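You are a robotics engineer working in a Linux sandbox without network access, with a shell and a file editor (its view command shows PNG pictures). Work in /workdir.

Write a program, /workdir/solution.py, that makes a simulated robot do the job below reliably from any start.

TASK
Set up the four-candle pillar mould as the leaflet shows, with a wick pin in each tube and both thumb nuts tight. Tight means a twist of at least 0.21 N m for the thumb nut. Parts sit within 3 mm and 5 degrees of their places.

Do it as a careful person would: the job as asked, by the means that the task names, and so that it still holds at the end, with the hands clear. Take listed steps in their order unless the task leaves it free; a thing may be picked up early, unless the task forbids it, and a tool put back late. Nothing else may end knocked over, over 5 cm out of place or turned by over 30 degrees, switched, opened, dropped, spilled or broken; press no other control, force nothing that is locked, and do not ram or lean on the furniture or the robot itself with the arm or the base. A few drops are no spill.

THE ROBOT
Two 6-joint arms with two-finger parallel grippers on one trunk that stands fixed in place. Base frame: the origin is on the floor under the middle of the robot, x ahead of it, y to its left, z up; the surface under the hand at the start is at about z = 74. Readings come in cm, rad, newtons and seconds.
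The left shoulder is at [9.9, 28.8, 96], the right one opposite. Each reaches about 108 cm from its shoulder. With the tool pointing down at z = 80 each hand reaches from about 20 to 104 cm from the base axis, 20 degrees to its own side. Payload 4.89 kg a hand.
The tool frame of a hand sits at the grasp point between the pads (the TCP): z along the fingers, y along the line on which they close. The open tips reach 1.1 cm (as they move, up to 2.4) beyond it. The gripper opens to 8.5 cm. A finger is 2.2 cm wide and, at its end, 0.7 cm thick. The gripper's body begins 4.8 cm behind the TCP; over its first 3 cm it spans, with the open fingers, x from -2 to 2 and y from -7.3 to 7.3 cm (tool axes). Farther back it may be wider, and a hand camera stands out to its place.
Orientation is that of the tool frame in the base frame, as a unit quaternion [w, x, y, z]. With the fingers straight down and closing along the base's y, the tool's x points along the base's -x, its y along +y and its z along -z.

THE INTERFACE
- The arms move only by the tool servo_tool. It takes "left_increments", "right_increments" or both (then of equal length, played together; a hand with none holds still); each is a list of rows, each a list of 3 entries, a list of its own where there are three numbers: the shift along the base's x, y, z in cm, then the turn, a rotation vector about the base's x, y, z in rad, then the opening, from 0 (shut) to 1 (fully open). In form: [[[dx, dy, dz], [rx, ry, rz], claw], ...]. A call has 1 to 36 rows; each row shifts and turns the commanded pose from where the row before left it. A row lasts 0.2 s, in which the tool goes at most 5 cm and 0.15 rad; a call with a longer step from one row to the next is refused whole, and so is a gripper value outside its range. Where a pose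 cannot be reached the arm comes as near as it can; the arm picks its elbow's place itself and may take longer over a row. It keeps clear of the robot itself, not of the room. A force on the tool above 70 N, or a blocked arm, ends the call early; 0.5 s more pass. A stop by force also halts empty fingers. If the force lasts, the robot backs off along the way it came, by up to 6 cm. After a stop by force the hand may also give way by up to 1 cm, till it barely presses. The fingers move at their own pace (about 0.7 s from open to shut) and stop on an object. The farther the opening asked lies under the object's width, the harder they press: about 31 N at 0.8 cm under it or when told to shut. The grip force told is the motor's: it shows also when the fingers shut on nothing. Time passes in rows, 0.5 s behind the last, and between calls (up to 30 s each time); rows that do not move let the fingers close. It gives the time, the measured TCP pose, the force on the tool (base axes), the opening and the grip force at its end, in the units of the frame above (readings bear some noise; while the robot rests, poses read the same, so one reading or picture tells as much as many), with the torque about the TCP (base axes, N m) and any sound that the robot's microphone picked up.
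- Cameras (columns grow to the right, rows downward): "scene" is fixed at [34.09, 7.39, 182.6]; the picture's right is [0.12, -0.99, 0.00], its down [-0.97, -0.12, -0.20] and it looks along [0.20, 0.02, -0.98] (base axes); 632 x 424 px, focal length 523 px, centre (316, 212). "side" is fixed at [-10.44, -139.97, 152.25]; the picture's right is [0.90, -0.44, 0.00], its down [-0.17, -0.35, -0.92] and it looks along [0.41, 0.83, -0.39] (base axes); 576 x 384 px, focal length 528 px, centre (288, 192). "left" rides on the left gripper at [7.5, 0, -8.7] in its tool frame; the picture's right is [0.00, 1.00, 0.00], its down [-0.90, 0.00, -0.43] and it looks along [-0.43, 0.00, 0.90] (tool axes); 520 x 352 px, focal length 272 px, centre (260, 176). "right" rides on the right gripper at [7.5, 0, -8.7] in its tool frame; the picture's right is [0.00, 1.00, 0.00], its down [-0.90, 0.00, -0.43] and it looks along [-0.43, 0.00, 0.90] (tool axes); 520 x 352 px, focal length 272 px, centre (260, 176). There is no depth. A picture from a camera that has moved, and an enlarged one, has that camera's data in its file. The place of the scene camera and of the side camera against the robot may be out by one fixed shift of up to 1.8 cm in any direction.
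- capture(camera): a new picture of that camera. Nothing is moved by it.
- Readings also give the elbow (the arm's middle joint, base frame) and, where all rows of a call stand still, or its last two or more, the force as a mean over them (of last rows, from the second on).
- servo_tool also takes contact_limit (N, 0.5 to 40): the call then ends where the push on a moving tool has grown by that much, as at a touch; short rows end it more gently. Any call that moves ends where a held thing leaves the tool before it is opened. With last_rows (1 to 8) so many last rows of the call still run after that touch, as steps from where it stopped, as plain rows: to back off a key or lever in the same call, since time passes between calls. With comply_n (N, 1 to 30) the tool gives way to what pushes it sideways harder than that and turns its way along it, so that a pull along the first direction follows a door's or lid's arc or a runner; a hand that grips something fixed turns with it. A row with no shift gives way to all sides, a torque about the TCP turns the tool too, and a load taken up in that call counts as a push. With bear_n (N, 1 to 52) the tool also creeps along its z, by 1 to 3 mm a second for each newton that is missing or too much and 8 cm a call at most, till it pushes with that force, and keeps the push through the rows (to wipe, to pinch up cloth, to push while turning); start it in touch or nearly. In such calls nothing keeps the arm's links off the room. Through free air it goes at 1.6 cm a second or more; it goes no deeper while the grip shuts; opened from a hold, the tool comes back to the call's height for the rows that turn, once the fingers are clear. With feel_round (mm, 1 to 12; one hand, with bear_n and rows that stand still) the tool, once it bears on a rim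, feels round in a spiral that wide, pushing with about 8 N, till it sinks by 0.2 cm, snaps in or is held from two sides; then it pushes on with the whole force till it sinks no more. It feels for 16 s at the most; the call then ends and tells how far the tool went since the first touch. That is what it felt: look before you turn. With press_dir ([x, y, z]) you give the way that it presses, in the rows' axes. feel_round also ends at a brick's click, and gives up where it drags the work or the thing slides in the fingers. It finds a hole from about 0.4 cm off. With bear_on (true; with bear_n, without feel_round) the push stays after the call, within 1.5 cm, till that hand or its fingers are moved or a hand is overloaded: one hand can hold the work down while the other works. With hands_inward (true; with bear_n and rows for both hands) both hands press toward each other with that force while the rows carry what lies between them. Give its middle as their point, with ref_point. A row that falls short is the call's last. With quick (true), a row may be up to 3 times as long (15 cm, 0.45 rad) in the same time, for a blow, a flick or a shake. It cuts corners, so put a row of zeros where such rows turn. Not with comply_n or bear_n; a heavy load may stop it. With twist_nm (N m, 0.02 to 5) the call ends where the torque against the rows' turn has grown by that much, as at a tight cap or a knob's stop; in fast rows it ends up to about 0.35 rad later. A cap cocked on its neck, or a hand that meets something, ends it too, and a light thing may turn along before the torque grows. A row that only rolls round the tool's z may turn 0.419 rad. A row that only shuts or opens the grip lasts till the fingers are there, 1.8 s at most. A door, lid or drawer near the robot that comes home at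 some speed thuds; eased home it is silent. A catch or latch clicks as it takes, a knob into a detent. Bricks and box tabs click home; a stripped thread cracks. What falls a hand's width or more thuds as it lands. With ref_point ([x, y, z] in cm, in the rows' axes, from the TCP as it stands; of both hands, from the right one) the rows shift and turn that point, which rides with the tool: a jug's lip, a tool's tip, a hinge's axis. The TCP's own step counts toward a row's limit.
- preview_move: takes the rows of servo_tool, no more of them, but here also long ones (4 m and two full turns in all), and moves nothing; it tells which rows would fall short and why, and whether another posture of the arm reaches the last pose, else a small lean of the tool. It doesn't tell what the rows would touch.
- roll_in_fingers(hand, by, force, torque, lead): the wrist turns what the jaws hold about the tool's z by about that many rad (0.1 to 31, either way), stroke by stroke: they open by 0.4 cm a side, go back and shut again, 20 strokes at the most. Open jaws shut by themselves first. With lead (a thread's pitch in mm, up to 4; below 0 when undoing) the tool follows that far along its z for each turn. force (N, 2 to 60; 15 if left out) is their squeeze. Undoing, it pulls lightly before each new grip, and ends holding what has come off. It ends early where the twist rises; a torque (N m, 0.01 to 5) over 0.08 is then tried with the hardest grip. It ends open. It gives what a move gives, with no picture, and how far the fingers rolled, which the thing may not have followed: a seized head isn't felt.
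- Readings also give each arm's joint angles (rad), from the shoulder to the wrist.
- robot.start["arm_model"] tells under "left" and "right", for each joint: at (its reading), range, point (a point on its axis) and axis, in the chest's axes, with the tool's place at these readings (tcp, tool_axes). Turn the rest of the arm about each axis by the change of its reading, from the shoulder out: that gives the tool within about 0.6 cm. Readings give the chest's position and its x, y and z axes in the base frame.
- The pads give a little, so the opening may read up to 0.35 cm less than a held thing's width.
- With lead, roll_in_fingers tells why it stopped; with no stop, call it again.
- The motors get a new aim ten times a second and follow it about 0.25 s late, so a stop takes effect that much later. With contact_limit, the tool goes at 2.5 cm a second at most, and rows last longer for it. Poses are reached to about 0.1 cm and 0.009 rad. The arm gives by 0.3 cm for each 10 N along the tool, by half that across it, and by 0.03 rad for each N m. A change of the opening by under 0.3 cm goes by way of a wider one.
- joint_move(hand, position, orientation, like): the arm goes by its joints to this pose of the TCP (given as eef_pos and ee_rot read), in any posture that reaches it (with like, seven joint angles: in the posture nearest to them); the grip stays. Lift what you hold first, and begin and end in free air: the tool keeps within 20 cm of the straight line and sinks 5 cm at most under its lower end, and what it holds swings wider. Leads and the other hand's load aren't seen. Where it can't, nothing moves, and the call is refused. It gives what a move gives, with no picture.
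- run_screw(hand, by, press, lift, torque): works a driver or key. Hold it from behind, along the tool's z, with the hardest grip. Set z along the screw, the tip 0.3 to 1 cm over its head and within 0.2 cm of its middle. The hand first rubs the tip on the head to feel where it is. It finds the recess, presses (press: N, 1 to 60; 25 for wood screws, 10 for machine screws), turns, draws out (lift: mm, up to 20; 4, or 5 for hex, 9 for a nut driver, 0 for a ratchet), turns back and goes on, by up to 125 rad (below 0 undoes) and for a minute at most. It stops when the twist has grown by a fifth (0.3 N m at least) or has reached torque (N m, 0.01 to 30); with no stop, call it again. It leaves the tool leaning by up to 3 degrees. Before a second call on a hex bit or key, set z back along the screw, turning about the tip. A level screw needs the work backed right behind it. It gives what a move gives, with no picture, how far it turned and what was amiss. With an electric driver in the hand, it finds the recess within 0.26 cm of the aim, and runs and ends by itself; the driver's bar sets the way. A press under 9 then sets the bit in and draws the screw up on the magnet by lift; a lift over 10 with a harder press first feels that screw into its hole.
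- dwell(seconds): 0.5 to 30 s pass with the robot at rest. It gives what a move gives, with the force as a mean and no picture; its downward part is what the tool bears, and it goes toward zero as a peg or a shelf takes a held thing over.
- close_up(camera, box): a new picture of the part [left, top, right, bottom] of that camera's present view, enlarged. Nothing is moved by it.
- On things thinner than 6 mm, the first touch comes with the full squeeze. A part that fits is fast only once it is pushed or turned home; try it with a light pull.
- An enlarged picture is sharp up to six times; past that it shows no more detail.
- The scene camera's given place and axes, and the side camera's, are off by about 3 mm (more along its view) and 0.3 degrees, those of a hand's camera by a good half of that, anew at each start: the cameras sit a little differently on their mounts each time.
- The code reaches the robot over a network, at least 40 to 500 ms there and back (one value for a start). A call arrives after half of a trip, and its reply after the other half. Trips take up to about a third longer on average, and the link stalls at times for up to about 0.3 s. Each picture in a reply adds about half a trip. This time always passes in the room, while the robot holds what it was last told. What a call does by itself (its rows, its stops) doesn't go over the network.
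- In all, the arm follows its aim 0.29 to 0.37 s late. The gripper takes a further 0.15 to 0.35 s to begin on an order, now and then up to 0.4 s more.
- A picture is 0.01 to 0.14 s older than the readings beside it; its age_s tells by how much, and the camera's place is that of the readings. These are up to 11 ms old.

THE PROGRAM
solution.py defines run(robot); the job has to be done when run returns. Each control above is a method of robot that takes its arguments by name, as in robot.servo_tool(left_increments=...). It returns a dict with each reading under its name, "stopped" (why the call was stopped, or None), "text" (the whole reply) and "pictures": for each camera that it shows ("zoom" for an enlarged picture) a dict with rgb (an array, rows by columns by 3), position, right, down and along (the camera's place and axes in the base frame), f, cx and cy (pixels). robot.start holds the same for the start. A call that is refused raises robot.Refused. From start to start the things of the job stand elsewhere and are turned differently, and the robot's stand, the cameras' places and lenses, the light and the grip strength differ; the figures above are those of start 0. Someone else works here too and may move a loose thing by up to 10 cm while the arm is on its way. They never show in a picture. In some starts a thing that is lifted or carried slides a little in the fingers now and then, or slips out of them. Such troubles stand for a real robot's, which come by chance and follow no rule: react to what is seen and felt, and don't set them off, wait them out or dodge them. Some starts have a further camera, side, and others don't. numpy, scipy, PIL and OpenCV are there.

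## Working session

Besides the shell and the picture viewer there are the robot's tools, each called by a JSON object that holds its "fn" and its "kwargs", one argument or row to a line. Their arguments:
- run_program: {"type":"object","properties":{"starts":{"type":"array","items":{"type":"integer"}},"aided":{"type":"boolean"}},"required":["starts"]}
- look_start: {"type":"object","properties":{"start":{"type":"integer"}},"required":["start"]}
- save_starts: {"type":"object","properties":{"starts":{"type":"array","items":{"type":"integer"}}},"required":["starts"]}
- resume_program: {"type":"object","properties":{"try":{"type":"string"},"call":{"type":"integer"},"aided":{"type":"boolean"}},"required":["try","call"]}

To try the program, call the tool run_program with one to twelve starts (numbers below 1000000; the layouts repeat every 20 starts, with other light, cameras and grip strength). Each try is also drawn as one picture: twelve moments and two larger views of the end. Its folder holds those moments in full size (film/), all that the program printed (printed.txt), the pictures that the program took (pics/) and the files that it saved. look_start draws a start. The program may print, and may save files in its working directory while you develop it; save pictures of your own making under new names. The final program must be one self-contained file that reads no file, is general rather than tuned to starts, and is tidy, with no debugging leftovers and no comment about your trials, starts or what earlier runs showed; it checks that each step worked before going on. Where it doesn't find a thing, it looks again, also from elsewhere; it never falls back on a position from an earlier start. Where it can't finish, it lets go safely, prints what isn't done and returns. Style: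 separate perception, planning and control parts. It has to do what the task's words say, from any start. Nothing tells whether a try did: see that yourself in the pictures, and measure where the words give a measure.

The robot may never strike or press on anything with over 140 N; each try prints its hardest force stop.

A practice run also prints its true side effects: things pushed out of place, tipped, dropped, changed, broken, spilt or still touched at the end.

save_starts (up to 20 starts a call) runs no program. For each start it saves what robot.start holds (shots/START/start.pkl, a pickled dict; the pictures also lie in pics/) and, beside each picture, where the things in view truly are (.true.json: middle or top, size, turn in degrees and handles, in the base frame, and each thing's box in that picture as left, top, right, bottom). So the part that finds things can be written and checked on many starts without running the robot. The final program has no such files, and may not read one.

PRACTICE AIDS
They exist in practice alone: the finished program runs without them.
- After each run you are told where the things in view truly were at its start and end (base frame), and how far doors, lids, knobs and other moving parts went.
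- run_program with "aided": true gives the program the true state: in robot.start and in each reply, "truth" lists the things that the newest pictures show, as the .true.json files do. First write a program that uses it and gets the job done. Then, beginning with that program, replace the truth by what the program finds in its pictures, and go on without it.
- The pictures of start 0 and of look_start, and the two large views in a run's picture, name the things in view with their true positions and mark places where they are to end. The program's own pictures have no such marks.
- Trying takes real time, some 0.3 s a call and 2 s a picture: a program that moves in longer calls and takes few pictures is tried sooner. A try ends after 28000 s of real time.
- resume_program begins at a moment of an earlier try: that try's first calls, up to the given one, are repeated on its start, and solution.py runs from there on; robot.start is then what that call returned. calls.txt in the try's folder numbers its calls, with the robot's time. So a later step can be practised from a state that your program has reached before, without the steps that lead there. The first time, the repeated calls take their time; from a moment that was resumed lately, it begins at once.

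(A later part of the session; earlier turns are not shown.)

```bash
cd /workdir; cat dev/src/e_*.py
```

```text
class Job:
    """The steps of the leaflet, each of them checked."""

    def __init__(self, robot):
        self.robot = robot
        self.arms = {side: Arm(robot, side) for side in ("right", "left")}
        self.shoulders = {side: arm.shoulder for side, arm in self.arms.items()}
        self.arm = self.arms["right"]
        self.bench = None
        self.focus = None
        self.tight = False

    # ---- taking turns and looking round -----------------------------------------------------

    def other(self, side):
        return self.arms["left" if side == "right" else "right"]

    def park(self, arm):
        pose = parking_pose(arm.shoulder, self.bench.base)
        if arm.pose.axis[2] > -0.45:
            arm.move(arm.pose.drawn_back(10), stride=2.0)
        if np.linalg.norm(arm.pose.position - pose.position) > 3:
            arm.travel(pose, FULL_GAP)

    def use(self, side):
        """Gives the work to this hand, with the other one out of the way."""
        self.park(self.other(side))
        self.arm = self.arms[side]

    def use_hand_for(self, poses, spare):
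        """Changes hands if the one at work has too little reach to spare and the other has more."""
        self.use(max(self.arms, key=lambda side: 0.1 * (side == self.arm.side) + min(
            [spare] + [spare_reach(self.shoulders[side], pose) for pose in poses])))

    def look_from(self, pose):
        arm = self.arm
        pose = pose.at_height(max(pose.position[2], aloft(pose, arm.held).position[2]))
        if self.bench:
            pose = off_the_wall(pose, self.bench.base)
        with suppress(OutOfReach):
            arm.travel(within_reach(arm.shoulder, pose, 1.2), None if arm.held else FULL_GAP)
        return arm.look()

    def first_look(self):
        """Finds the base with the right hand's camera."""
        views = (self.look_from(viewpoint(np.array([x, y, TABLE]), 47, 0, 0.1, 0.25))
                 for x, y in ((66, -10), (76, -25), (58, -20), (76, -5)))
        start = View(self.robot.start["pictures"]["right"], self.arm.gap)
        for view in chain([start], views):
            base = find_plate(view, BASE, view.open_view)
            if base.score > 0.6:
                return base
        raise Impasse("the base is nowhere to be seen")

    def survey(self):
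        """Both cameras look at the base from several sides, to learn their mounts, and at the parts."""
        self.bench = bench = Bench(self.first_look())
        of_base, of_table = {}, {}
        for side, outward in (("right", -1), ("left", 1)):
            self.use(side)
            centre = bench.base.at(BASE_TOP - TABLE)
            of_table[side] = [self.look_from(viewpoint(centre + [-8, 33 * outward, 0], 47, 0, 0.1, 0.25))]
            of_base[side] = [self.look_from(viewpoint(centre + [-2, 5 * outward, 0], 46, 0, 0.1, 0.2))]
            of_base[side] += [self.look_from(viewpoint(centre, distance, yaw * outward, tilt))
                              for yaw, tilt, distance in ((1.4, 0.15, 36), (0, 0, 28), (-1.4, 0.15, 36))]
        mounts, bench.base, _ = calibrate(of_base, bench.base)
        for side, mount in mounts.items():
            self.arms[side].mount = mount
            for view in of_table[side] + of_base[side][:2]:
                view.remount(mount)
                bench.take_in(view)
        self.focus = bench.base.position

    def look_at_base(self):
        """Looks at the base from above, and seeks it anew if it isn't where it was."""
        bench = self.bench
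        for distance, yaw in ((38, 0), (48, 0.8), (48, -0.8)):
            view = self.look_from(viewpoint(bench.base.position, distance, yaw, 0, 0.22))
            if bench.follow_base(view, self.arm.held):
                return view
            before, bench.base = bench.base, find_plate(view, BASE, view.open_view)
            if abs(wrapped(bench.base.heading - before.heading)) > np.pi / 2:
                bench.base = bench.base.turned(np.pi * UP, bench.base.position)
            if flat_distance(bench.base.position, before.position) < 15 and bench.follow_base(view, self.arm.held):
                return view
            bench.base = before
        raise Impasse("the base is nowhere to be seen")

    def check_base(self, view):
        """Tells whether the base is where it was; if not, it is found again."""
        unmoved = self.bench.follow_base(view, self.arm.held)
        if not unmoved:
            self.look_at_base()
        return unmoved

    def look_round(self, spot, kind, closer=False):
        """Looks at a spot from three sides for a part of this kind, standing or fallen."""
        bench, views = self.bench, []
        target = np.r_[spot[:2], max(spot[2], TABLE + 1.5)]
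        poses = [viewpoint(target, 32, yaw, -0.2) for yaw in (0, 2.0, -2.0)]
        self.use_hand_for(poses, 1)
        for pose in poses:
            views.append(self.look_from(pose))
            bench.take_in(views[-1])
            if kind is not NUT:
                bench.take_in_home(views[-1], kind)
            if not bench.lacks(kind):
                return
        while kind is not TROUGH and bench.lacks(kind):
            part = find_stray(views, kind, bench.assembly() + bench.loose, target)
            if part is None:
                return
            if not closer and np.linalg.norm(part.middle - target) > 8:
                return self.look_round(part.middle, kind, closer=True)
            bench.loose.append(part)

    def search(self, kind):
        """Looks for the missing parts of a kind: where something went wrong, then all over the table."""
        bench = self.bench
        view = self.look_at_base()
        bench.take_in(view)
        if kind is not NUT:
            bench.take_in_home(view, kind)
        spots = [np.r_[self.focus[:2], TABLE]]
        for grid in (product((-12, 8), (-45, -15, 15, 45)), product((-16, 2, 16), (-55, -28, 0, 28, 55))):
            spots += sorted((bench.base.position + [x, y, 0] for x, y in grid),
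                            key=lambda spot: flat_distance(spot, self.focus))
        for spot in spots:
            if not bench.lacks(kind):
                return
            self.look_round(spot, kind)
        if bench.lacks(kind):
            raise Impasse(f"a {kind.name} is nowhere to be found")

    # ---- taking a part and setting it aside -------------------------------------------------

    def take(self, grasp):
        """Goes down round a part, ready to stop at a touch, and shuts the fingers on it."""
        arm, kind = self.arm, grasp.part.kind
        arm.travel(aloft(grasp.pose), grasp.gap)
        if arm.feel_to(grasp.pose.shifted(0.1 * UP)):
            if arm.pose.position[2] > grasp.pose.position[2] + 0.35:
                self.bench.bumps.append(tip_points(arm.pose, grasp.gap))
                raise Setback(f"the fingers met something on their way to the {kind.name}")
            arm.move(arm.pose.shifted(0.2 * UP))
        else:
            arm.settle(grasp.pose, 0.15)
        arm.set_jaws(0)
        if not arm.grips(kind) or arm.gap > grasp.width + 0.4:
            arm.set_jaws(grasp.gap)
            raise Setback(f"the fingers missed the {kind.name}")
        arm.held = in_fingers(grasp.part, arm.pose)
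        self.bench.bumps.clear()

    def pick(self, grasp):
        """Takes a standing part, after a close look at it."""
        arm, bench, part, kind = self.arm, self.bench, grasp.part, grasp.part.kind
        if not part.stray:
            arm.travel(aloft(grasp.pose), FULL_GAP)
            seen = [other for other in bench.take_in(arm.look())
                    if other.kind is kind and flat_distance(other.middle, part.middle) < 1.8]
            bench.forget(part)
            if not seen:
                raise Setback(f"the {kind.name} isn't where it was")
            part = seen[0]
        bench.forget(part)
        self.take(plan_grasp(part, bench.obstacles()))
        if kind in SEEN_IN_HAND:
            arm.held_as_seen = locate_held(arm.look(), arm.held)
            if arm.held_as_seen.score < 0.25:
                arm.release()
                raise Setback(f"the {kind.name} sits wrongly in the fingers")

    def draw_out(self, height):
        """Lifts the held part, but lets it go if it is stuck."""
        arm, name = self.arm, self.arm.held.kind.name
        if arm.feel_to(arm.pose.shifted(height * UP), force=12):
            arm.release()
            raise Setback(f"the {name} is stuck")

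    def hand_over(self):
        """Passes the held part to the other hand, which takes it from its top."""
        giver, taker, kind = self.arm, self.other(self.arm.side), self.arm.held.kind
        giving, taking = plan_handover(giver.held, giver.shoulder, self.bench.base)
        giver.travel(giving)
        taker.travel(taking.drawn_back(8), FULL_GAP)
        if taker.feel_to(taking):
            raise Setback("the hands touched each other")
        taker.settle(taking, 0.15)
        taker.set_jaws(0)
        if not taker.grips(kind):
            taker.set_jaws(FULL_GAP)
            raise Setback(f"the other hand missed the {kind.name}")
        taker.held, giver.held, self.arm = in_fingers(giver.load, taker.pose), None, taker
        giver.set_jaws(FULL_GAP)
        self.park(giver)

    def set_down(self):
        """Leaves the held part in the open, as upright as the grip allows."""
        arm, name = self.arm, self.arm.held.kind.name
        arm.rise()
        poses = plan_set_down(arm.held, arm.gap, self.bench, self.shoulders, arm.side, arm.pose.position)
        pose = next(filter(arm.can_reach, poses[:30]), None)
        if pose is None:
            raise Impasse(f"there is no room to set the {name} down")
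        arm.travel(aloft(pose, arm.held))
        if arm.feel_to(pose.shifted(0.8 * UP)) and arm.pose.position[2] > pose.position[2] + 1.5:
            self.bench.take_in(self.look_from(aloft(arm.pose, arm.held)))
            raise Setback(f"the {name} met something on its way to the table")
        arm.feel_to(pose.shifted(-0.8 * UP), 0.15, 3)
        self.focus = arm.load.middle
        arm.release()
        self.bench.take_in(self.look_from(viewpoint(np.r_[self.focus[:2], TABLE], 32)))

    def move_aside(self, part):
        """Takes a part as it stands or lies and sets it down in the open."""
        bench = self.bench
        grasp = plan_grasp(part, bench.obstacles(part))
        if part.stands_on_table and any(room_to_take(shoulder, grasp, bench.base) > 0
                                        for shoulder in self.shoulders.values()):
            self.use(max(self.arms, key=lambda side: room_to_take(self.shoulders[side], grasp, bench.base)))
            self.pick(grasp)
        else:
            options = plan_rescues(part, bench, self.shoulders)
            bench.forget(part)
            if not options:
                raise Setback(f"the fingers can't get at the {part.kind.name}")
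            side, grasp = options[0]
            blocker = in_the_way(grasp, bench)
            if blocker and blocker.stands_on_table:
                return self.move_aside(blocker)
            self.use(side)
            self.arm.travel(aloft(Pose.of_tool(self.arm.pose.position)))
            grasps = [grasp for hand, grasp in options if hand == side and grasp.room > -0.3][:30]
            grasp = next((grasp for grasp in grasps if self.arm.can_reach(grasp.pose)), None)
            if grasp is None:
                raise Setback(f"the fingers can't get at the {part.kind.name}")
            self.take(grasp)
            self.draw_out(2.5)
            if upside_down(self.arm.held):
                self.hand_over()
        self.set_down()

    # ---- putting a part home ----------------------------------------------------------------

    def check_hold(self, view):
        """Takes note if the part has slid in the fingers. A pin is so long that any slant counts."""
        arm = self.arm
        if arm.held.kind not in SEEN_IN_HAND:
            return
        before, seen = arm.held_as_seen, locate_held(view, arm.held)
        if seen.score > 0.4 and seen.kind is PIN:
            arm.held = seen
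        elif seen.score > 0.4 and np.linalg.norm(seen.middle - before.middle) > 0.27:
            arm.held, arm.held_as_seen = arm.held.relative_to(before).carried_by(seen), seen

    def lower(self, pose_at):
        """Lowers the held part from just over its place. Tells whether it went home."""
        arm, kind = self.arm, self.arm.held.kind
        end = pose_at(kind.seat - 0.3)
        end = end.at_height(max(end.position[2], PIN_TOP - PALM + 0.7))
        legs = [(pose_at(kind.entry - 0.7), 0.15), (end.shifted(UP), 0.3), (end, 0.15)]
        touched = any(arm.feel_to(goal, stride, 3) for goal, stride in legs
                      if goal.position[2] < arm.pose.position[2] - 0.1)
        if kind is NUT:
            return touched and self.start_thread()
        if touched and kind.entry == STUD_TOP and arm.load.position[2] > kind.seat + 0.3:
            arm.feel_round()
        entered = kind is TUBE or arm.load.position[2] < kind.entry - 0.45
        if touched and entered and arm.load.position[2] > kind.seat + 0.3:
            arm.feel_to(arm.pose.at_height(end.position[2]), 0.12, 12)
        return not touched or arm.load.position[2] < kind.seat + 0.4

    def start_thread(self):
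        """Turns the held nut onto its stud. Tells whether a light pull then finds it fast."""
        arm = self.arm
        if arm.load.position[2] > NUT.entry - 0.3:
            arm.feel_round()
        arm.spin(3.0)
        return arm.feel_to(arm.pose.shifted(0.5 * UP), 0.1, 3)

    def insert(self, place):
        """Brings the held part to its place, starting over where it catches."""
        arm, bench, kind = self.arm, self.bench, self.arm.held.kind
        yaw = setting_yaw(kind, seated(kind, place, bench.base), bench.base, arm.pose.tool_angles[0])
        for nudge in ((0, 0), (0, 0), (0.12, 0.08), (-0.12, -0.08)):
            def pose_at(z):
                target = seated(kind, place, bench.base).at_height(z).shifted(np.r_[nudge, 0])
                return plan_setting(arm.held, target, yaw)

            arm.carry(beside(pose_at(kind.entry), bench.base, arm.pose.position), bench)
            view = arm.look()
            self.check_hold(view)
            self.check_base(view)
            arm.travel(aloft(pose_at(kind.entry), arm.held))
            if not arm.feel_to(pose_at(kind.entry + 0.7)):
                if not self.check_base(arm.look()):
                    continue
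                arm.settle(pose_at(kind.entry + 0.6), 0.15 if kind is SEAL else 0.07,
                           0.005 if kind is TROUGH else 0.015)
                if self.lower(pose_at):
                    return
            self.draw_out(max(kind.entry - arm.load.position[2], 0) + 0.7)
        raise Setback(f"the {kind.name} won't go home")

    def inspect(self, kind, place):
        """Looks at a place from above. Tells whether a part of this kind is home there."""
        bench = self.bench
        for yaw in (0, 0.9):
            view = self.look_from(aloft(Pose.of_tool(seated(kind, place, bench.base).position, yaw)))
            if self.check_base(view) and sits_home(view, seated(kind, place, bench.base)):
                bench.home.add((kind, place))
                bench.take_in(view)
                return True
        return False

    def fit(self, move):
        kind = move.grasp.part.kind
        self.use(move.side)
        self.pick(move.grasp)
        self.insert(move.place)
        if kind is NUT:
            self.arm.held = None
            self.arm.roll(25, SNUG)
            self.bench.home.add((kind, move.place))
        else:
            self.arm.release()
            if not self.inspect(kind, move.place):
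                raise Setback(f"the {kind.name} isn't seen at its place")

    def advance(self, kind):
        """Makes the next move toward having all parts of a kind home."""
        bench = self.bench
        self.use(self.arm.side)
        if self.arm.held:
            return self.set_down()
        if bench.lacks(kind):
            self.search(kind)
        if not bench.open_places(kind):
            return None
        strays = [part for part in bench.loose_of(kind) if part.stray]
        if strays and not strays[0].stands_on_table:
            return self.move_aside(strays[0])
        move = choose_move(bench, strays[:1] or bench.loose_of(kind), self.shoulders, self.arm.side)
        blocker = in_the_way(move.grasp, bench)
        if blocker or move.spare < 0:
            return self.move_aside(blocker or move.grasp.part)
        return self.fit(move)

    # ---- tightening -------------------------------------------------------------------------

    def reach_for_nut(self, place):
        """Sets the open fingers round a nut that is on its thread."""
        def pose():
            return Pose.of_tool(seated(NUT, place, self.bench.base).at(0.6 + tip_reach(NUT.width)))

        self.use_hand_for([aloft(pose())], 1)
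        self.check_base(self.look_from(aloft(pose())))
        self.arm.travel(aloft(pose()), NUT.width + 1.6)
        if self.arm.feel_to(pose()):
            raise Setback("the fingers met something on their way to a thumb nut")
        self.arm.settle(pose(), 0.07)

    def run_nut(self, place, torque):
        """Turns a nut on till it takes this torque. Gives the angle that it needed."""
        self.reach_for_nut(place)
        rolled, reached = self.arm.roll(30, torque)
        if not reached:
            raise Setback("a thumb nut didn't come tight")
        return rolled

    def tighten(self):
        """Tightens the nuts by turns: one that is run down alone tips the trough over the outer tube."""
        first, second = sorted(STUDS, key=lambda place: flat_distance(
            seated(NUT, place, self.bench.base).position, self.arm.pose.position))
        if self.run_nut(first, SNUG) > 1:
            self.arm.roll(-2.5, TIGHT)
        for visit, place in enumerate((second, first) * 4):
            if self.run_nut(place, TIGHT) < 0.5 and visit >= 2:
                break
        for kind, place in ((NUT, second), (NUT, first), (TROUGH, 0.0)):
            if not self.inspect(kind, place):
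                raise Setback(f"the {kind.name} isn't seen at its seat")
        self.tight = True

    # ---- the whole job ----------------------------------------------------------------------

    def persist(self, step, done, tries):
        """Repeats a step till its aim is reached, starting afresh after each setback."""
        for _ in range(tries):
            if done():
                return
            try:
                step()
            except (Setback, self.robot.Refused) as setback:
                print(f"Trying again: {setback}.")
                self.focus = self.arm.pose.position
        if not done():
            raise Impasse("too many steps went wrong")

    def work(self):
        self.persist(self.survey, lambda: self.focus is not None, 3)
        for kind in LEAFLET_ORDER:
            self.persist(lambda: self.advance(kind), lambda: not self.bench.open_places(kind),
                         len(kind.places) + 14)
        self.persist(self.tighten, lambda: self.tight, 3)

    def leave(self):
        """Sets down what is still in the hand, and draws both hands back."""
        for step in (lambda: self.use(self.arm.side), lambda: self.arm.held and self.set_down(),
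                     lambda: self.park(self.arm)):
            try:
                step()
            except (Setback, Impasse, self.robot.Refused) as trouble:
                print(f"While leaving off: {trouble}.")

    def not_done(self):
        counts = {kind: len(self.bench.open_places(kind) if self.bench else kind.places)
                  for kind in LEAFLET_ORDER}
        return ([f"{count} x {kind.name}" for kind, count in counts.items() if count]
                + ([] if self.tight else ["tightening the thumb nuts"]))


def run(robot):
    job = Job(robot)
    try:
        job.work()
    except Impasse as impasse:
        print(f"Stopping: {impasse}. Not done: {', '.join(job.not_done())}.")
    if job.bench:
        job.leave()
```

```bash
cd /workdir; sed -n 1,330p dev/src/b_*.py
```

```text
# =============================================================================================
# Perception
# =============================================================================================

TABLE_COLOUR = np.array([79.0, 100.0, 87.0])


def ramp(x, low, high):
    return np.clip((x - low) / (high - low), 0, 1)


class View:
    """A picture of a hand camera, with the camera's place corrected by its mounting error."""

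    def __init__(self, picture, gap, mount=np.zeros(6)):
        self.rgb = np.asarray(picture["rgb"], np.float32)
        self.gap = gap
        self.focal = float(picture["f"])
        self.centre = np.array([picture["cx"], picture["cy"]], float)
        self.told_position = np.array(picture["position"], float)
        self.told_axes = Rotation.from_matrix(
            np.array([picture[k] for k in ("right", "down", "along")], float).T).as_matrix()
        tool_axes = self.told_axes @ CAMERA_AXES.T
        self.tool = Pose(self.told_position - tool_axes @ CAMERA_AT, tool_axes)
        self.remount(mount)

    def remount(self, mount):
        self.position = self.told_position + self.told_axes @ mount[:3]
        self.axes = self.told_axes @ Rotation.from_rotvec(mount[3:]).as_matrix()

    def depth(self, points):
        return (np.asarray(points) - self.position) @ self.axes[:, 2]

    def project(self, points):
        local = (np.asarray(points) - self.position) @ self.axes
        return self.centre + self.focal * local[..., :2] / np.maximum(local[..., 2:], 0.3)

    def on_level(self, pixels, z):
        """Where the rays through these pixels meet the height z."""
        rays = (np.asarray(pixels) - self.centre) / self.focal @ self.axes[:, :2].T + self.axes[:, 2]
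        return self.position + rays * (z - self.position[2]) / np.minimum(rays[..., 2:], -0.02)

    def sample(self, image, pixels, outside=0.0):
        return ndimage.map_coordinates(image, [pixels[..., 1] - 0.5, pixels[..., 0] - 0.5],
                                       order=1, cval=outside)

    def draw(self, hulls, grow=0, origin=(0, 0), shape=None):
        """A mask of these convex bodies, in the whole picture or in a window of it."""
        mask = np.zeros(shape or self.rgb.shape[:2], np.uint8)
        for hull in hulls:
            if self.depth(hull).max() > 1:
                pixels = np.clip(self.project(hull) - origin - 0.5, -2000, 2000)
                cv2.fillConvexPoly(mask, cv2.convexHull(np.int32(pixels * 16)), 1, shift=4)
        return grown(mask, grow)

    @cached_property
    def open_view(self):
        """1 where the hand's own fingers don't stand in the way."""
        hulls = [self.tool.world(box_corners(*box)) for box in finger_boxes(self.gap)]
        return 1 - self.draw(hulls, grow=int(self.focal / 90)).astype(np.float32)

    def open_view_past(self, hulls):
        """1 where neither the fingers nor these bodies stand in the way."""
        return self.open_view * (1 - self.draw(hulls, grow=3))

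    @cached_property
    def colours(self):
        """How much each pixel has of each colour, after a white balance on the green table."""
        smooth = cv2.GaussianBlur(self.rgb, (0, 0), 0.6)
        r, g, b = smooth.transpose(2, 0, 1)
        table = (g > 1.1 * r) & (g < 1.6 * r) & (g > 1.03 * b) & (g < 1.35 * b) & (g > 35)
        if table.mean() > 0.03:
            smooth = smooth * np.float32(TABLE_COLOUR / np.median(smooth[table], axis=0))
        r, g, b = smooth.transpose(2, 0, 1)
        total = r + g + b + 15
        red = ramp((r - g) / total, 0.1, 0.25) * ramp((g - b) / total, 0.17, 0.11)
        yellow = ramp((np.minimum(r, g) - b) / total, 0.06, 0.15)
        blue = ramp((b - r) / total, 0.09, 0.17)
        plain = ramp((r - g) / total, 0.1, 0.05) * (1 - yellow) * (1 - blue)
        green = ramp((g - (r + b) / 2) / total, 0.012, 0.042)
        return {"red": red, "yellow": yellow, "blue": blue,
                "green": plain * green, "grey": plain * (1 - green),
                "bright": plain * ramp(r, 90, 125) * (1 - green ** 2),
                "dark": plain * (1 - green) * ramp(g, 100, 80)}

    @cached_property
    def table(self):
        """1 within the table's outline."""
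        green = cv2.erode(np.uint8(self.colours["green"] > 0.8), np.ones((7, 7), np.uint8))
        mask = np.zeros_like(green)
        if green.any():
            cv2.fillConvexPoly(mask, cv2.convexHull(cv2.findNonZero(green)), 1)
        return mask

    def level_map(self, image, z, centre, half, step):
        """The image as it lies at height z, on a square grid (rows along x) about centre."""
        ticks = np.arange(-half, half + step / 2, step)
        x, y = np.meshgrid(centre[0] + ticks, centre[1] + ticks, indexing="ij")
        pixels = self.project(np.stack([x, y, np.full_like(x, z)], axis=-1))
        return self.sample(image, pixels).astype(np.float32)


def grown(mask, pixels):
    if pixels < 1:
        return mask
    return cv2.dilate(mask, cv2.getStructuringElement(cv2.MORPH_ELLIPSE, (2 * pixels + 1,) * 2))


# ---- fitting a model's edges to a picture ---------------------------------------------------

@dataclass
class Edges:
    """Points on edges, each with a tangent and a direction in which the picture gets darker."""
    points: np.ndarray
    tangents: np.ndarray
    darker: np.ndarray

    @classmethod
    def ring(cls, radius, height, sign, x=0.0, count=48):
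        around = spokes(count)
        return cls(radius * around + [x, 0, height], np.cross(UP, around), sign * around)

    @classmethod
    def line(cls, start, end, darker, count):
        points = np.linspace(start, end, count)
        return cls(points, np.tile(unit(points[1] - points[0]), (count, 1)), np.tile(darker, (count, 1)))

    @classmethod
    def join(cls, many):
        return cls(*(np.vstack([getattr(e, name) for e in many])
                     for name in ("points", "tangents", "darker")))

    def only(self, chosen):
        return Edges(self.points[chosen], self.tangents[chosen], self.darker[chosen])

    def on(self, part):
        return Edges(part.world(self.points), self.tangents @ part.axes.T, self.darker @ part.axes.T)


def find_edges(view, image, edges, reach, least, usable=None):
    """The sharpest step in the image near each model point: pixels, normals and validity."""
    pixels = view.project(edges.points)
    along = unit(view.project(edges.points + 0.01 * edges.tangents) - pixels)
    normals = along[:, ::-1] * [1, -1]
    side = ((view.project(edges.points + 0.01 * edges.darker) - pixels) * normals).sum(1)
    normals = normals * np.where(side < 0, -1, 1)[:, None]
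    step = 0.25
    offsets = np.arange(-reach - 2, reach + 2.01, step)
    profiles = view.sample(image, pixels[:, None] + offsets[:, None] * normals[:, None], np.nan)
    fall = -ndimage.gaussian_filter1d(profiles, 0.7 / step, axis=1, order=1, mode="nearest") / step
    fall = np.nan_to_num(fall)
    inner = np.abs(offsets) <= reach
    peak = np.argmax(np.where(inner, fall, -np.inf), axis=1)
    before, top, after = (fall[np.arange(len(peak)), peak + k] for k in (-1, 0, 1))
    shift = np.clip(0.5 * (before - after) / np.minimum(before - 2 * top + after, -1e-6), -1, 1)
    found = pixels + (offsets[peak] + step * shift)[:, None] * normals
    visible = view.sample(view.open_view if usable is None else usable, pixels) > 0.9
    return found, normals, visible & (top > least) & (top >= before) & (top >= after), visible


def solve(residuals, start, spread, centre=None, scale=0.4, rounds=6):
    """Robust least squares in pixels; spread is how far each unknown may be from centre."""
    x = np.array(start, float)
    centre = x.copy() if centre is None else centre
    spread = np.asarray(spread, float)
    for _ in range(rounds):
        r = residuals(x)
        jacobian = np.stack([(residuals(x + h) - r) / h.sum()
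                             for h in np.diag(np.minimum(spread * 0.01, 1e-3))], axis=1)
        weighted = jacobian.T / (scale ** 2 + r ** 2)
        x -= np.linalg.solve(weighted @ jacobian + np.diag(spread ** -2.0),
                             weighted @ r + (x - centre) / spread ** 2)
    return x


def fit_part(view, image, part, edges, spread, reach, pivot=None, least=2.5, usable=None):
    """Shifts and turns a part till its edges lie on the image's.

    spread tells how far it may shift along, and turn about, the axes of pivot. The score becomes
    the share of the edge points in view that agree.
    """
    pivot = pivot or Pose(part.position)
    spread = np.asarray(spread, float)
    free = spread > 0

    def moved(x):
        change = np.zeros(6)
        change[free] = x
        return part.turned(pivot.axes @ change[3:], pivot.position).shifted(pivot.axes @ change[:3])

    pixels = reach * view.focal / max(view.depth(part.world(edges.points)).mean(), 8)
    x = start = np.zeros(free.sum())
    for within in [r for r in (pixels, pixels / 2) if r > 2.5] + [2.5, 1.5]:
        found, normals, good, visible = find_edges(view, image, edges.on(moved(x)), within, least, usable)
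        if good.sum() < 8:
            return replace(part, score=0.0)

        def residuals(y):
            return ((view.project(moved(y).world(edges.points)) - found) * normals).sum(1)[good]

        x = solve(residuals, x, spread[free], start, scale=max(0.4, within / 5), rounds=4)
    agree = (np.abs(residuals(x)) < 0.5 + view.focal / 1400).sum()
    return replace(moved(x), score=float(agree / max(visible.sum(), len(good) / 4)))


# ---- the round parts ------------------------------------------------------------------------

def ring_edges(rings):
    return Edges.join([Edges.ring(*ring) for ring in rings])


def outline_edges(view, part):
    """The points of a round part's rims that lie on its outline in this view."""
    rims = {rim for r0, r1, z0, z1, _ in part.kind.frusta for rim in ((r0, z0), (r1, z1))}
    edges = Edges.join([Edges.ring(radius, height, 1) for radius, height in sorted(rims)])
    beyond = view.project(part.world(edges.points + 0.08 * edges.darker))
    outside = np.ones(len(beyond), bool)
    for hull in part.hulls():
        contour = cv2.convexHull(np.float32(view.project(hull)))
        outside &= [cv2.pointPolygonTest(contour, (float(u), float(v)), False) < 0 for u, v in beyond]
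    return edges.only(outside)


def coloured_hulls(part):
    """The pieces of a part that show its colour: of a pin, that is the top of its foot."""
    if part.kind is PIN:
        return [part.world(PIN.radius * spokes(24) + 0.8 * UP)]
    return part.hulls()


def match_outline(view, colour, usable, part, reach):
    """Slides a part's outline over a colour map. Gives it at its best place, with a score."""
    hulls = coloured_hulls(part)
    pixels = view.project(np.vstack(hulls))
    if view.depth(part.position) < 4 or np.ptp(pixels, axis=0).max() > 400:
        return replace(part, score=0.0)
    rim = int(np.clip(0.25 * view.focal / view.depth(part.position), 2, 5))
    low = np.floor(pixels.min(0)).astype(int) - rim - 2
    size = np.ceil(pixels.max(0)).astype(int) + rim + 3 - low
    inside = view.draw(hulls, origin=low, shape=(size[1], size[0]))
    around = (grown(inside, rim) - inside).astype(np.float32)
    inside = inside.astype(np.float32)

    def window(image):
        shift = np.float32([[1, 0, reach - low[0]], [0, 1, reach - low[1]]])
        return cv2.warpAffine(image, shift, tuple(int(s) + 2 * reach for s in size),
                              flags=cv2.INTER_NEAREST)

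    def share(template, least):
        seen = cv2.matchTemplate(window(usable), template, cv2.TM_CCORR)
        hit = cv2.matchTemplate(window(colour * usable), template, cv2.TM_CCORR)
        return hit / np.maximum(seen, least * template.sum() + 1e-6)

    scores = share(inside, 0.85) - share(around, 0.3)
    row, column = np.unravel_index(np.argmax(scores), scores.shape)
    anchor = np.vstack(hulls).mean(0)
    moved = view.on_level(view.project(anchor) + [column - reach, row - reach], anchor[2])
    return replace(part.shifted(moved - anchor), score=float(scores[row, column]))


def table_around(view, part, usable):
    """The share of green table in a band round the part."""
    inside = view.draw(part.hulls())
    gap = int(np.clip(0.2 * view.focal / view.depth(part.position), 2, 5))
    band = (grown(inside, 2 * gap) - grown(inside, gap)) * usable
    return float((band * view.colours["green"]).sum() / max(band.sum(), 1))


def shows_bare_table(view, part, usable):
    """Whether the view shows plain table where the part was thought to be."""
    pixels = view.project(np.vstack(coloured_hulls(part)))
    inside = view.draw(coloured_hulls(part)) > 0
    return bool(view.sample(usable, pixels).mean() > 0.7 and inside.any()
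                and (view.colours["green"] * usable)[inside].mean() > 0.6)


def centre_standing(view, part, usable=None, reach=0.3):
    """Centres a part that stands on either end by the rings on top of it."""
    rings = part.kind.rings if part.axis[2] > 0 else part.kind.under_rings
    return fit_part(view, view.rgb[..., part.kind.channel], part, ring_edges(rings),
                    (1, 1, 0, 0, 0, 0), reach, least=1.5, usable=usable)


def right_way_up(view, part, usable=None):
    """Above zero if the view shows the top of this upright part, below if it shows its underside."""
    if not part.kind.under_rings:
        return 1.0
    return (centre_standing(view, part, usable).score
            - centre_standing(view, part.flipped(), usable).score - part.kind.top_lead)


def standing_parts(view, kind, usable):
    """The parts of one kind that stand upright on the table in this view."""
    colour = view.colours[kind.colour].copy()
    blobs, _ = ndimage.label(grown(np.uint8(colour * usable > 0.5), 1))
    rise = np.vstack(coloured_hulls(Part(np.zeros(3), kind=kind)))[:, 2].mean()
    found = []
    for index, box in enumerate(ndimage.find_objects(blobs), 1):
        for _ in range(3):
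            rows, columns = np.nonzero((blobs[box] == index) & (colour[box] > 0.5))
            if len(rows) < 12:
                break
            pixels = np.c_[columns + box[1].start, rows + box[0].start] + 0.5
            foot = view.on_level(pixels.mean(0), TABLE + rise) - rise * UP
            disc = np.pi * (kind.radius * view.focal / view.depth(foot)) ** 2
            if not (0.25 * disc < len(rows) < (15 if kind is TUBE else 2.8) * disc
                    and view.depth(foot) < 75):
                break
            part = Part(foot, kind=kind)
            for reach in (int(np.ptp(pixels, axis=0).max() / 2) + 2, 4, 2):
                part = match_outline(view, colour, usable, part, reach)
            if part.score < 0.45:
                break
            apart = all(flat_distance(part.position, other.position) > 2 * kind.radius for other in found)
            if apart and table_around(view, part, usable) > 0.4:
                found.append(centre_standing(view, part, usable))
            colour[view.draw(coloured_hulls(part), grow=2) > 0] = 0
    return [part for part in found
            if part.score > kind.least_score and right_way_up(view, part, usable) > 0]


# ---- the base and the trough ----------------------------------------------------------------

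def plate_edges(kind, long_from=0.0):
    """The sides of a bright plate with rounded corners; the long ones from long_from outward."""
    length, width, z = kind.plate
    x, y = length / 2, width / 2
    lines = []
    for s in (-1, 1):
```

```bash
cd /workdir; sed -n 330,650p dev/src/b_*.py; cat dev/hook.py dev/trace.py
```

```text
    for s in (-1, 1):
        lines.append(Edges.line((s * x, 1 - y, z), (s * x, y - 1, z), (s, 0, 0), 16))
        lines += [Edges.line((t * long_from, s * y, z), (t * (x - 1), s * y, z), (0, s, 0),
                             int(2 * (x - long_from)) + 1) for t in (-1, 1)]
    return Edges.join(lines)


PLATE_EDGES = {
    BASE: plate_edges(BASE),
    TROUGH: Edges.join([plate_edges(TROUGH, TROUGH_WALLS / 2 + 0.8)]
                       + [Edges.ring(TROUGH_HOLE, TROUGH_FLOOR - 0.05, -1, x, 32) for x in SOCKETS]
                       + [Edges.ring(EAR_HOLE, TROUGH_FLOOR, -1, x, 20) for x in STUDS])}


def centre_plate(view, plate, reach, usable=None, spread=(2, 2, 0, 0, 0, 0.2)):
    return fit_part(view, view.rgb.min(axis=2), plate, PLATE_EDGES[plate.kind], spread, reach,
                    least=6, usable=usable)


def find_plate(view, kind, usable):
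    """The best place on the table for a bright rectangle with a row of round holes."""
    length, width, height = kind.plate
    z, step = TABLE + height, 0.4
    centre = view.on_level(view.centre, z)
    half = min(1.1 * (view.position[2] - z), 60) // step * step
    evidence = view.level_map((2 * view.colours["bright"] - 1) * usable, z, centre, half, step)
    x, y = np.meshgrid(*[np.arange(-42, 43) * step] * 2, indexing="ij")
    best = Part.level(kind, 0, 0, score=-1.0)
    for angle in np.radians(np.arange(0, 180, 3)):
        along, across = x * np.cos(angle) + y * np.sin(angle), y * np.cos(angle) - x * np.sin(angle)
        beyond = np.maximum(np.abs(along) - length / 2, np.abs(across) - width / 2)
        hole = np.min([np.hypot(along - s, across) for s in SOCKETS], axis=0) < 1.4
        face, band = (beyond < -0.2) & ~hole, (beyond > 0.3) & (beyond < 1.3)
        kernel = face / face.sum() - band / band.sum()
        if kind is TROUGH:
            kernel += face / face.sum() - hole / hole.sum()
        scores = cv2.filter2D(evidence, -1, np.float32(kernel), borderType=cv2.BORDER_CONSTANT)
        i, j = np.unravel_index(np.argmax(scores), scores.shape)
        if scores[i, j] > best.score:
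            best = Part.level(kind, centre[0] - half + i * step, centre[1] - half + j * step, angle,
                              score=float(scores[i, j]))
    return centre_plate(view, best, 1.0 if kind is BASE else 0.7, usable)


def calibrate(views, base):
    """The mounting errors of the hand cameras and the base's place, from views of the base.

    views maps each hand to its views. The last unknown of each camera is the number of pixels
    by which its blur widens bright things.
    """
    hands = list(views)
    start = np.r_[base.position[:2], base.heading, np.zeros(7 * len(hands))]
    spread = np.r_[2, 2, 0.2, np.tile([0.1, 0.1, 0.2, 0.002, 0.002, 0.001, 0.03], len(hands))]

    def posed(x):
        edges = PLATE_EDGES[BASE].on(Part.level(BASE, *x[:3]))
        for hand, own in zip(hands, x[3:].reshape(-1, 7)):
            for view in views[hand]:
                view.remount(own[:6])
                yield view, edges, own[6]

    x = start
    for reach in (8, 4, 2, 1.5):
        seen = [find_edges(view, view.rgb.min(axis=2), edges, reach, 6) for view, edges, _ in posed(x)]

        def residuals(y):
            return np.concatenate([((view.project(edges.points) - found) * normals).sum(1)[good] + blur
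                                   for (view, edges, blur), (found, normals, good, _)
                                   in zip(posed(y), seen)])

        x = solve(residuals, x, spread, start, scale=max(0.3, reach / 5), rounds=4)
    error = float(np.median(np.abs(residuals(x))))
    return dict(zip(hands, x[3:].reshape(-1, 7)[:, :6])), Part.level(BASE, *x[:3]), error


# ---- a part that has fallen -----------------------------------------------------------------

def stray_evidence(view, kind, known, distance):
    """+1 where a pixel has the kind's colour, -1 where it hasn't, and 0 where that tells nothing."""
    colour = view.colours["grey" if kind is PIN else kind.colour]
    alike = [part for part in known if kind in (PIN, part.kind) or kind is SPACER and part.kind in ROUND_KINDS]
    across = 2 * int(1.7 * kind.radius * view.focal / distance) + 1
    solid = view.colours["green"] < 0.5 if kind is PIN else colour > 0.5
    too_wide = cv2.morphologyEx(np.uint8(solid), cv2.MORPH_OPEN,
                                cv2.getStructuringElement(cv2.MORPH_ELLIPSE, (across, across)))
    telling = view.open_view * (1 - view.draw(hulls_of(alike), grow=2)) * (1 - grown(too_wide, 2))
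    if kind in (PIN, SPACER):
        telling = telling * view.table
    unhidden = 1 - view.draw(hulls_of(known)[1:], grow=1)
    return np.float32(telling * (colour - (1 - colour) * unhidden))


def carve(views, evidence, centre):
    """The largest lumps of space that two views or more show in colour, and none without it."""
    step, half = 0.3, 24
    ticks = np.arange(-half, half, step)
    grid = np.stack(np.meshgrid(centre[0] + ticks, centre[1] + ticks,
                                np.arange(TABLE + 0.15, STUD_TOP + 2, step), indexing="ij"), axis=-1)
    votes = np.zeros(grid.shape[:3])
    for view, image in zip(views, evidence):
        alive = votes >= 0
        columns, rows = (view.project(grid[alive]) + 1).astype(int).T
        padded = np.pad(cv2.dilate(image, np.ones((2, 2))), 1)
        values = padded[rows.clip(0, padded.shape[0] - 1), columns.clip(0, padded.shape[1] - 1)]
        votes[alive] += np.where(values < -0.6, -9, values > 0)
    lumps, _ = ndimage.label(votes >= 2, np.ones((3, 3, 3)))
    sizes = np.bincount(lumps[lumps > 0], votes[lumps > 0] ** 4, minlength=1)
    return [grid[lumps == index] for index in np.argsort(-sizes)[:4] if sizes[index] > 250]


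def silhouettes(views, evidence, part, margin=0):
    """For each view, the part's silhouette and the evidence in a window round it."""
    hulls = part.hulls()
    corners = np.vstack(hulls)
    for view, image in zip(views, evidence):
        pixels = view.project(corners)
        low = np.maximum(pixels.min(0) - 1 - margin, 0).astype(int)
        high = np.maximum(pixels.max(0) + 2 + margin, 0).astype(int)
        window = image[low[1]:high[1], low[0]:high[0]]
        if window.size:
            yield view.draw(hulls, origin=low, shape=window.shape), window


def fit_stray(views, evidence, kind, lump):
    """The pose, at any slant, in which a part's silhouettes cover most colour near this lump."""
    def covered(part):
        return (sum(float((inside * window).sum()) for inside, window in silhouettes(views, evidence, part))
                - 300 * max(TABLE - 0.1 - part.lowest, 0))

    def climb(part, steps):
        best = covered(part)
        for step in steps:
            turn = step / max(kind.radius, kind.height / 2)
            pivots = (0.5,) if kind is not PIN else (0.03, 1.0)
            for _ in range(8):
                moves = [part.shifted(sign * step * way) for sign in (-1, 1) for way in part.axes.T]
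                moves += [part.turned(sign * turn * way, part.at(share * kind.height))
                          for sign in (-1, 1) for way in part.axes.T[:2] for share in pivots]
                gains = [covered(move) for move in moves]
                if max(gains) <= best:
                    break
                best, part = max(gains), moves[int(np.argmax(gains))]
        return part

    centre = lump.mean(0)
    longest = np.linalg.svd(lump - centre, full_matrices=False)[2][0]
    axes = [UP, longest, -longest] + [np.sin(slant) * way + np.cos(slant) * UP
                                      for slant in (0.8, np.pi / 2, 2.2) for way in spokes(24)]
    upright = Part(centre - kind.height / 2 * UP, kind=kind, stray=True)
    starts = [part.shifted(share * kind.height * part.axis)
              for part in [upright.aimed(axis, centre) for axis in axes] + [upright.flipped()]
              for share in np.linspace(-0.45, 0.45, 7 if kind is PIN else 3)]
    starts = [part.shifted(max(TABLE - part.lowest, 0) * UP) for part in starts]
    distinct = []
    for part in sorted(starts, key=covered, reverse=True):
        if len(distinct) < 7 and all(part.axis @ other.axis < 0.85 for other in distinct):
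            distinct.append(part)
    rough = sorted((climb(part, (0.4, 0.2)) for part in distinct), key=covered)
    return max((climb(part, (0.1, 0.05)) for part in rough[-3:]), key=covered)


def outline_score(views, evidence, part):
    """Near 1 if the part's colour fills its silhouettes and ends at their rims."""
    sums = np.zeros(5)
    for inside, window in silhouettes(views, evidence, part, 5):
        band = grown(inside, 5) - grown(inside, 1)
        sums += [(inside * window).sum(), (inside * np.abs(window)).sum(), inside.sum(),
                 (band * np.maximum(window, 0)).sum(), band.sum()]
    return float(sums[0] / max(sums[1], 0.3 * sums[2], 1) - sums[3] / max(sums[4], 1))


def at_rest(views, part):
    """A fitted part, set level if the rings on top of it show, and set onto what it lies on."""
    if abs(part.axis[2]) > 0.7 and part.kind is not PIN:
        level = (part if part.axis[2] > 0 else part.reversed()).aimed(UP, part.waist)
        if sum(right_way_up(view, level) for view in views) < 0:
            level = level.reversed()
        rings = np.median([centre_standing(view, level, reach=0.4).score for view in views])
        if rings > part.kind.least_score + 0.15 or abs(part.axis[2]) > 0.98:
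            part = level
        elif abs(part.axis[2]) > 0.9 and part.axis @ level.axis < 0:
            part = part.reversed()
    elif part.axis[2] > 0.99:
        part = part.aimed(UP, part.position)
    drop = min((z - part.lowest for z in (TABLE, BASE_TOP, SPACER.seat)), key=abs)
    return part.shifted(drop * UP) if abs(drop) < 0.5 else part


def is_borne(part, known):
    """Whether a part touches the table or a known part, rather than hanging in the air."""
    others = cKDTree(np.vstack([other.surface() for other in known]))
    return part.lowest < TABLE + 0.7 or others.query(part.surface())[0].min() < 0.7


def find_stray(views, kind, known, centre):
    """The best sighting of a part of this kind, at any pose, that is none of the known parts.

    known begins with the base.
    """
    evidence = [stray_evidence(view, kind, known, view.depth(centre)) for view in views]
    parts = [fit_stray(views, evidence, kind, lump) for lump in carve(views, evidence, centre)]
    parts = [at_rest(views, replace(part, score=outline_score(views, evidence, part))) for part in parts]
    return max((part for part in parts if part.score > 0.3 and is_borne(part, known)),
               key=lambda part: part.score, default=None)


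# ---- a part in the hand ---------------------------------------------------------------------

SEEN_IN_HAND = (PIN, SEAL, TUBE, TROUGH)


def locate_held(view, held):
    """Where a part (given in the tool frame) is now seen to sit in the fingers."""
    kind, part = held.kind, held.carried_by(view.tool)
    pads = Pose(view.tool.world(1.2 * UP), view.tool.axes)
    if kind is TROUGH:
        image, edges = view.rgb.min(axis=2), PLATE_EDGES[kind]
        spread = (0.1, 0.02, 0.3, 0, 0.01, 0.002)
    elif kind is PIN:
        image, edges = view.rgb.min(axis=2), ring_edges(kind.rings)
        spread = (0.01, 0.02, 0.05, 0.003, 0.01, 0)
    else:
        image, edges = 100 * view.colours[kind.colour], outline_edges(view, part)
        spread = (0.1, 0.02, 0.3, 0, 0.01 if kind is TUBE else 0.002, 0)
    return fit_part(view, image, part, edges, spread, 0.7, pads, least=4).relative_to(view.tool)


# ---- a part at its seat ---------------------------------------------------------------------

def colour_share(view, part):
    inside = view.draw(coloured_hulls(part)) * view.open_view
    return float((inside * view.colours[part.kind.colour]).sum() / max(inside.sum(), 20))


def sits_home(view, part):
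    """Whether the view shows this part at its seat: its colour, and its edges where they belong."""
    if part.kind is SPACER:
        seen = fit_part(view, -view.rgb.mean(axis=2), part, outline_edges(view, part),
                        (1, 1, 0, 0, 0, 0), 0.3, least=3)
    elif part.kind is TROUGH:
        seen = centre_plate(view, part, 0.4)
    else:
        seen = centre_standing(view, part)
    return (seen.score > 0.35 and flat_distance(seen.position, part.position) < 0.33
            and colour_share(view, part) > (0.65 if part.kind is PIN else 0.3))


# ---- what is known of the table -------------------------------------------------------------

class Bench:
    """The base, the parts that are home on it, those still loose, and points where a finger was stopped."""

    def __init__(self, base):
        self.base = base
        self.home = set()
        self.loose = []
        self.bumps = []

    def open_places(self, kind):
        return [place for place in kind.places if (kind, place) not in self.home]

    def loose_of(self, kind):
        return [part for part in self.loose if part.kind is kind]

    def lacks(self, kind):
        return len(self.loose_of(kind)) < len(self.open_places(kind))

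    def assembly(self):
        return [self.base] + [seated(kind, place, self.base) for kind, place in self.home]

    def obstacles(self, *without):
        parts = [part for part in self.assembly() + self.loose if part not in without]
        return np.vstack([part.surface() for part in parts] + self.bumps)

    def forget(self, part):
        self.loose = [other for other in self.loose if other is not part]

    def note(self, part):
        self.loose = [old for old in self.loose if old.kind is not part.kind
                      or part.kind is not TROUGH and flat_distance(old.middle, part.middle) > 1.8] + [part]

    def follow_base(self, view, held=None):
        """Keeps up with small shifts of the base. Gives False if the view shows that it has gone."""
        above = self.assembly()[1:] + ([held.carried_by(view.tool)] if held else [])
        usable = view.open_view_past(hulls_of(above) + self.base.hulls()[1:])
        rim = view.project(PLATE_EDGES[BASE].on(self.base).points)
        if (view.sample(usable, rim) > 0.9).mean() < 0.2:
            return True
        base = centre_plate(view, self.base, 0.5, usable, (0.05, 0.05, 0, 0, 0, 0.005))
        if base.score > 0.55:
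            self.base = base
        return base.score > 0.55

    def take_in(self, view):
        """Brings the standing parts up to date with a view. Gives those that it shows."""
        usable = view.open_view_past(hulls_of(self.assembly()))
        self.loose = [part for part in self.loose if part.stray or not shows_bare_table(view, part, usable)]
        seen = []
        if self.open_places(TROUGH):
            known = [centre_plate(view, part, 0.5, usable) for part in self.loose_of(TROUGH)]
            seen = [part for part in known or [find_plate(view, TROUGH, usable)]
                    if part.score > TROUGH.least_score]
        usable = view.open_view_past(hulls_of(self.assembly() + (seen or self.loose_of(TROUGH))))
        for kind in ROUND_KINDS:
            if self.open_places(kind):
                seen += standing_parts(view, kind, usable)
        for part in seen:
            self.note(part)
        return seen

    def take_in_home(self, view, kind):
        """Notes the places at which the view shows a part of this kind to be home."""
        self.home |= {(kind, place) for place in self.open_places(kind)
                      if sits_home(view, seated(kind, place, self.base))}


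# ---- development hooks ----
import pickle as _pk, time as _tm
_LOG=[]; _T0=_tm.time()
def log(*a): print(*a,file=open("log.txt","a"))
def keep(tag,**d):
    _pk.dump(dict(tag=tag,**d),open('rec.pkl','ab'))
class _Spy:
    def __init__(s,robot): s._r=robot; s.start=robot.start; s.Refused=robot.Refused; s.n=0; s.last=robot.start
    def __getattr__(s,name):
        f=getattr(s._r,name)
        def g(**k):
            r=f(**k); s.n+=1; s.last=r if name!='preview_move' else s.last
            d={a:b for a,b in r.items() if a!='pictures'}
            pics={c:dict(p,rgb=cv2.imencode('.png',p['rgb'])[1].tobytes()) for c,p in (r.get('pictures') or {}).items()}
            keep('call',n=s.n,name=name,args=k,reply=d,pics=pics)
            extra=[l for l in r['text'].split('\n') if not l.startswith(('left_','right_','chest','t:','left joints','right joints','stops so far','truth'))]
            if name not in('capture','close_up','preview_move') and (any('changed by as much' not in l for l in extra+[r['stopped']] if l)): log(f"   [{s.n} t={r.get('t')}] {name}",r['stopped'] and r['stopped'][:70],[l[:400] for l in extra if l!=r['stopped'] and 'changed by as much' not in l])
            return r
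        return g
import sys as _sys, traceback as _tb
_S={}
def _f(a,n=2): return '['+' '.join(f'{x:.{n}f}' for x in np.ravel(a))+']'
def _dump(p): return p and (p.kind.name,p.position,p.axes,p.score)
def _wrap(cls,name):
    def deco(g):
        f=getattr(cls,name); setattr(cls,name,lambda self,*a,**k:g(f,self,*a,**k))
    return deco
def _now():
    _S['t']=_S['r'].last.get('t') or _S.get('t'); return f"[{_S['r'].n} {_S['t']}]"
@_wrap(Arm,'look')
def _(f,s):
    v=f(s); j=_S['job']; b=j.bench; _S['truth']=_S['r'].last.get('truth',[])
    fr=_sys._getframe(2); label=fr.f_code.co_name
    if label=='look_from': label=fr.f_back.f_code.co_name
    keep('view',label=label,n=_S['r'].n,h=s.side,gap=s.gap,mount=s.mount,held=_dump(s.held),base=b and _dump(b.base),home=b and [(k.name,p) for k,p in b.home],loose=b and [_dump(p) for p in b.loose])
    return v
@_wrap(Arm,'feel_to')
def _(f,s,goal,*a,**k):
    r=f(s,goal,*a,**k)
    if r: log('     touch',_now(),'tcp',_f(s.pose.position),'goal z %.2f'%goal.position[2],'foot',s.held and _f(_S['job'].bench.base.local(s.load.position)+[0,0,74]),'F',s.reading[s.side+'_ft_force'],a)
    return r
def _true(kind,p):
    T=[x for x in _S.get('truth',[]) if kind.name[-4:] in x['name']]
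    if not T: return ''
    x=min(T,key=lambda x:np.linalg.norm(p-x['centre'])); return f" true {x['centre']} tilt {x.get('tilt')}"
@_wrap(Job,'take')
def _(f,s,g):
    p=g.part; log(_now(),'TAKE',p.kind.name,s.arm.side,_f(p.middle,1),'%.2f'%p.score,'stray'*p.stray,'ang',_f(np.degrees(g.pose.tool_angles[:2]),0),'room %.2f gap %.1f'%(g.room,g.gap),_true(p.kind,p.middle)); f(s,g)
    log('     got gap',s.arm.gap,'N',s.arm.reading[s.arm.side+'_grasp_force'],'held',_f(s.arm.held.position),_f(s.arm.held.axis))
@_wrap(Job,'hand_over')
def _(f,s):
    f(s); log('     HANDED',_now(),s.arm.side,s.arm.gap,_f(s.arm.held.waist),_f(s.arm.held.axis))
@_wrap(Job,'set_down')
def _(f,s):
    k=s.arm.held.kind; f(s); log('     SETDOWN',_now(),_f(s.focus,1),_true(k,s.focus))
@_wrap(Arm,'release')
def _(f,s):
    if s.load.lowest<TABLE+1.5 and s.held.kind is not PIN or s.pose.axis[2]>-.9: log('     release ang',_f(np.degrees(s.pose.tool_angles[:2]),0),'slant %.0f low %.2f'%(np.degrees(s.load.slant),s.load.lowest))
    f(s)
@_wrap(Job,'look_round')
def _(f,s,spot,kind,**k):
    log('   round',_now(),kind.name,_f(spot,1),k); f(s,spot,kind,**k)
@_wrap(Arm,'can_reach')
def _(f,s,g):
    r=f(s,g)
    if not r: log('     no reach',_f(g.position,1),_f(np.degrees(g.tool_angles[:2]),0))
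    return r
for _n in ('feel_round','spin'):
    def _g(f,s,*a,_n=_n):
        f(s,*a); log('    ',_n,_now(),'foot',_f(_S['job'].bench.base.local(s.load.position)+[0,0,74]),'F',s.reading[s.side+'_ft_force'])
    _wrap(Arm,_n)(_g)
@_wrap(Arm,'roll')
def _(f,s,*a):
    r=f(s,*a); log('     ROLL',_now(),a,r,_f(s.pose.position)); return r
@_wrap(Job,'inspect')
def _(f,s,kind,place):
    r=f(s,kind,place); p=seated(kind,place,s.bench.base).middle; log('     inspect',r,_f(p,1),_true(kind,p)); return r
_fs=find_stray
def find_stray(views,kind,known,centre):
    keep('stray',n=_S['r'].n,kind=kind.name,known=[_dump(p) for p in known],centre=centre)
    p=_fs(views,kind,known,centre); log('     stray',_now(),p and (_f(p.middle),_f(p.axis),'%.2f'%p.score,_true(kind,p.middle))); return p
@_wrap(Job,'insert')
def _(f,s,place):
    f(s,place); log('     IN',_now(),place,'foot',_f(s.bench.base.local(s.arm.load.position)+[0,0,74]))
_lh=locate_held
def locate_held(view,held,*a,**k):
    r=_lh(view,held,*a,**k); T=[x for x in _S['r'].last.get('truth',[]) if held.kind.name[-4:] in x['name']]
    t=''
    if T:
        x=min(T,key=lambda x:np.linalg.norm(view.tool.world(held.middle)-x['centre'])); t=f" true mid {_f(view.tool.local(x['centre']))} tilt {x.get('tilt')}"
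    if r.score<0.45 or np.linalg.norm(r.middle-held.middle)>0.45: log('     hold',_now(),'mid',_f(r.middle),'axis',_f(r.axis[:2],3),'%.2f'%r.score,t)
    return r
_cl=carrying_level
def carrying_level(way,held,gap,bench):
    r=_cl(way,held,gap,bench); log('     level %.0f'%(r-74)); return r
@_wrap(Job,'check_hold')
def _(f,s,view):
    h=s.arm.held; f(s,view)
    if s.arm.held is not h and np.linalg.norm(s.arm.held.middle-h.middle)>.15: log('     SLID',_now(),_f(s.arm.held.middle-h.middle),_f(s.arm.held.axis))
@_wrap(Bench,'follow_base')
def _(f,s,view,held=None):
    b=s.base; r=f(s,view,held)
    if not r or flat_distance(b.position,s.base.position)>0.05: log('     base',_now(),r,_f(s.base.position[:2]-b.position[:2]),'%.4f %.2f'%(s.base.heading-b.heading,s.base.score))
    return r
@_wrap(Job,'survey')
def _(f,s):
    f(s); log(_now(),'survey',_f(s.bench.base.position),[len(s.bench.loose_of(k)) for k in LEAFLET_ORDER],[_f(a.mount,3) for a in s.arms.values()])
def print(*a,_p=print,**k):
    _p(*a,**k)
    if not k: _p('##',_now(),*a,file=open('log.txt','a'))
_init=Job.__init__
def _i(s,robot): _init(s,robot); _S['job']=s
Job.__init__=_i
_run=run
def run(robot):
    _S['r']=_Spy(robot)
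    try: _run(_S['r'])
    except BaseException: log(_tb.format_exc()); raise
    finally: log('END',_now(),'real %.0f'%(_tm.time()-_T0))
EXTRA=False
```

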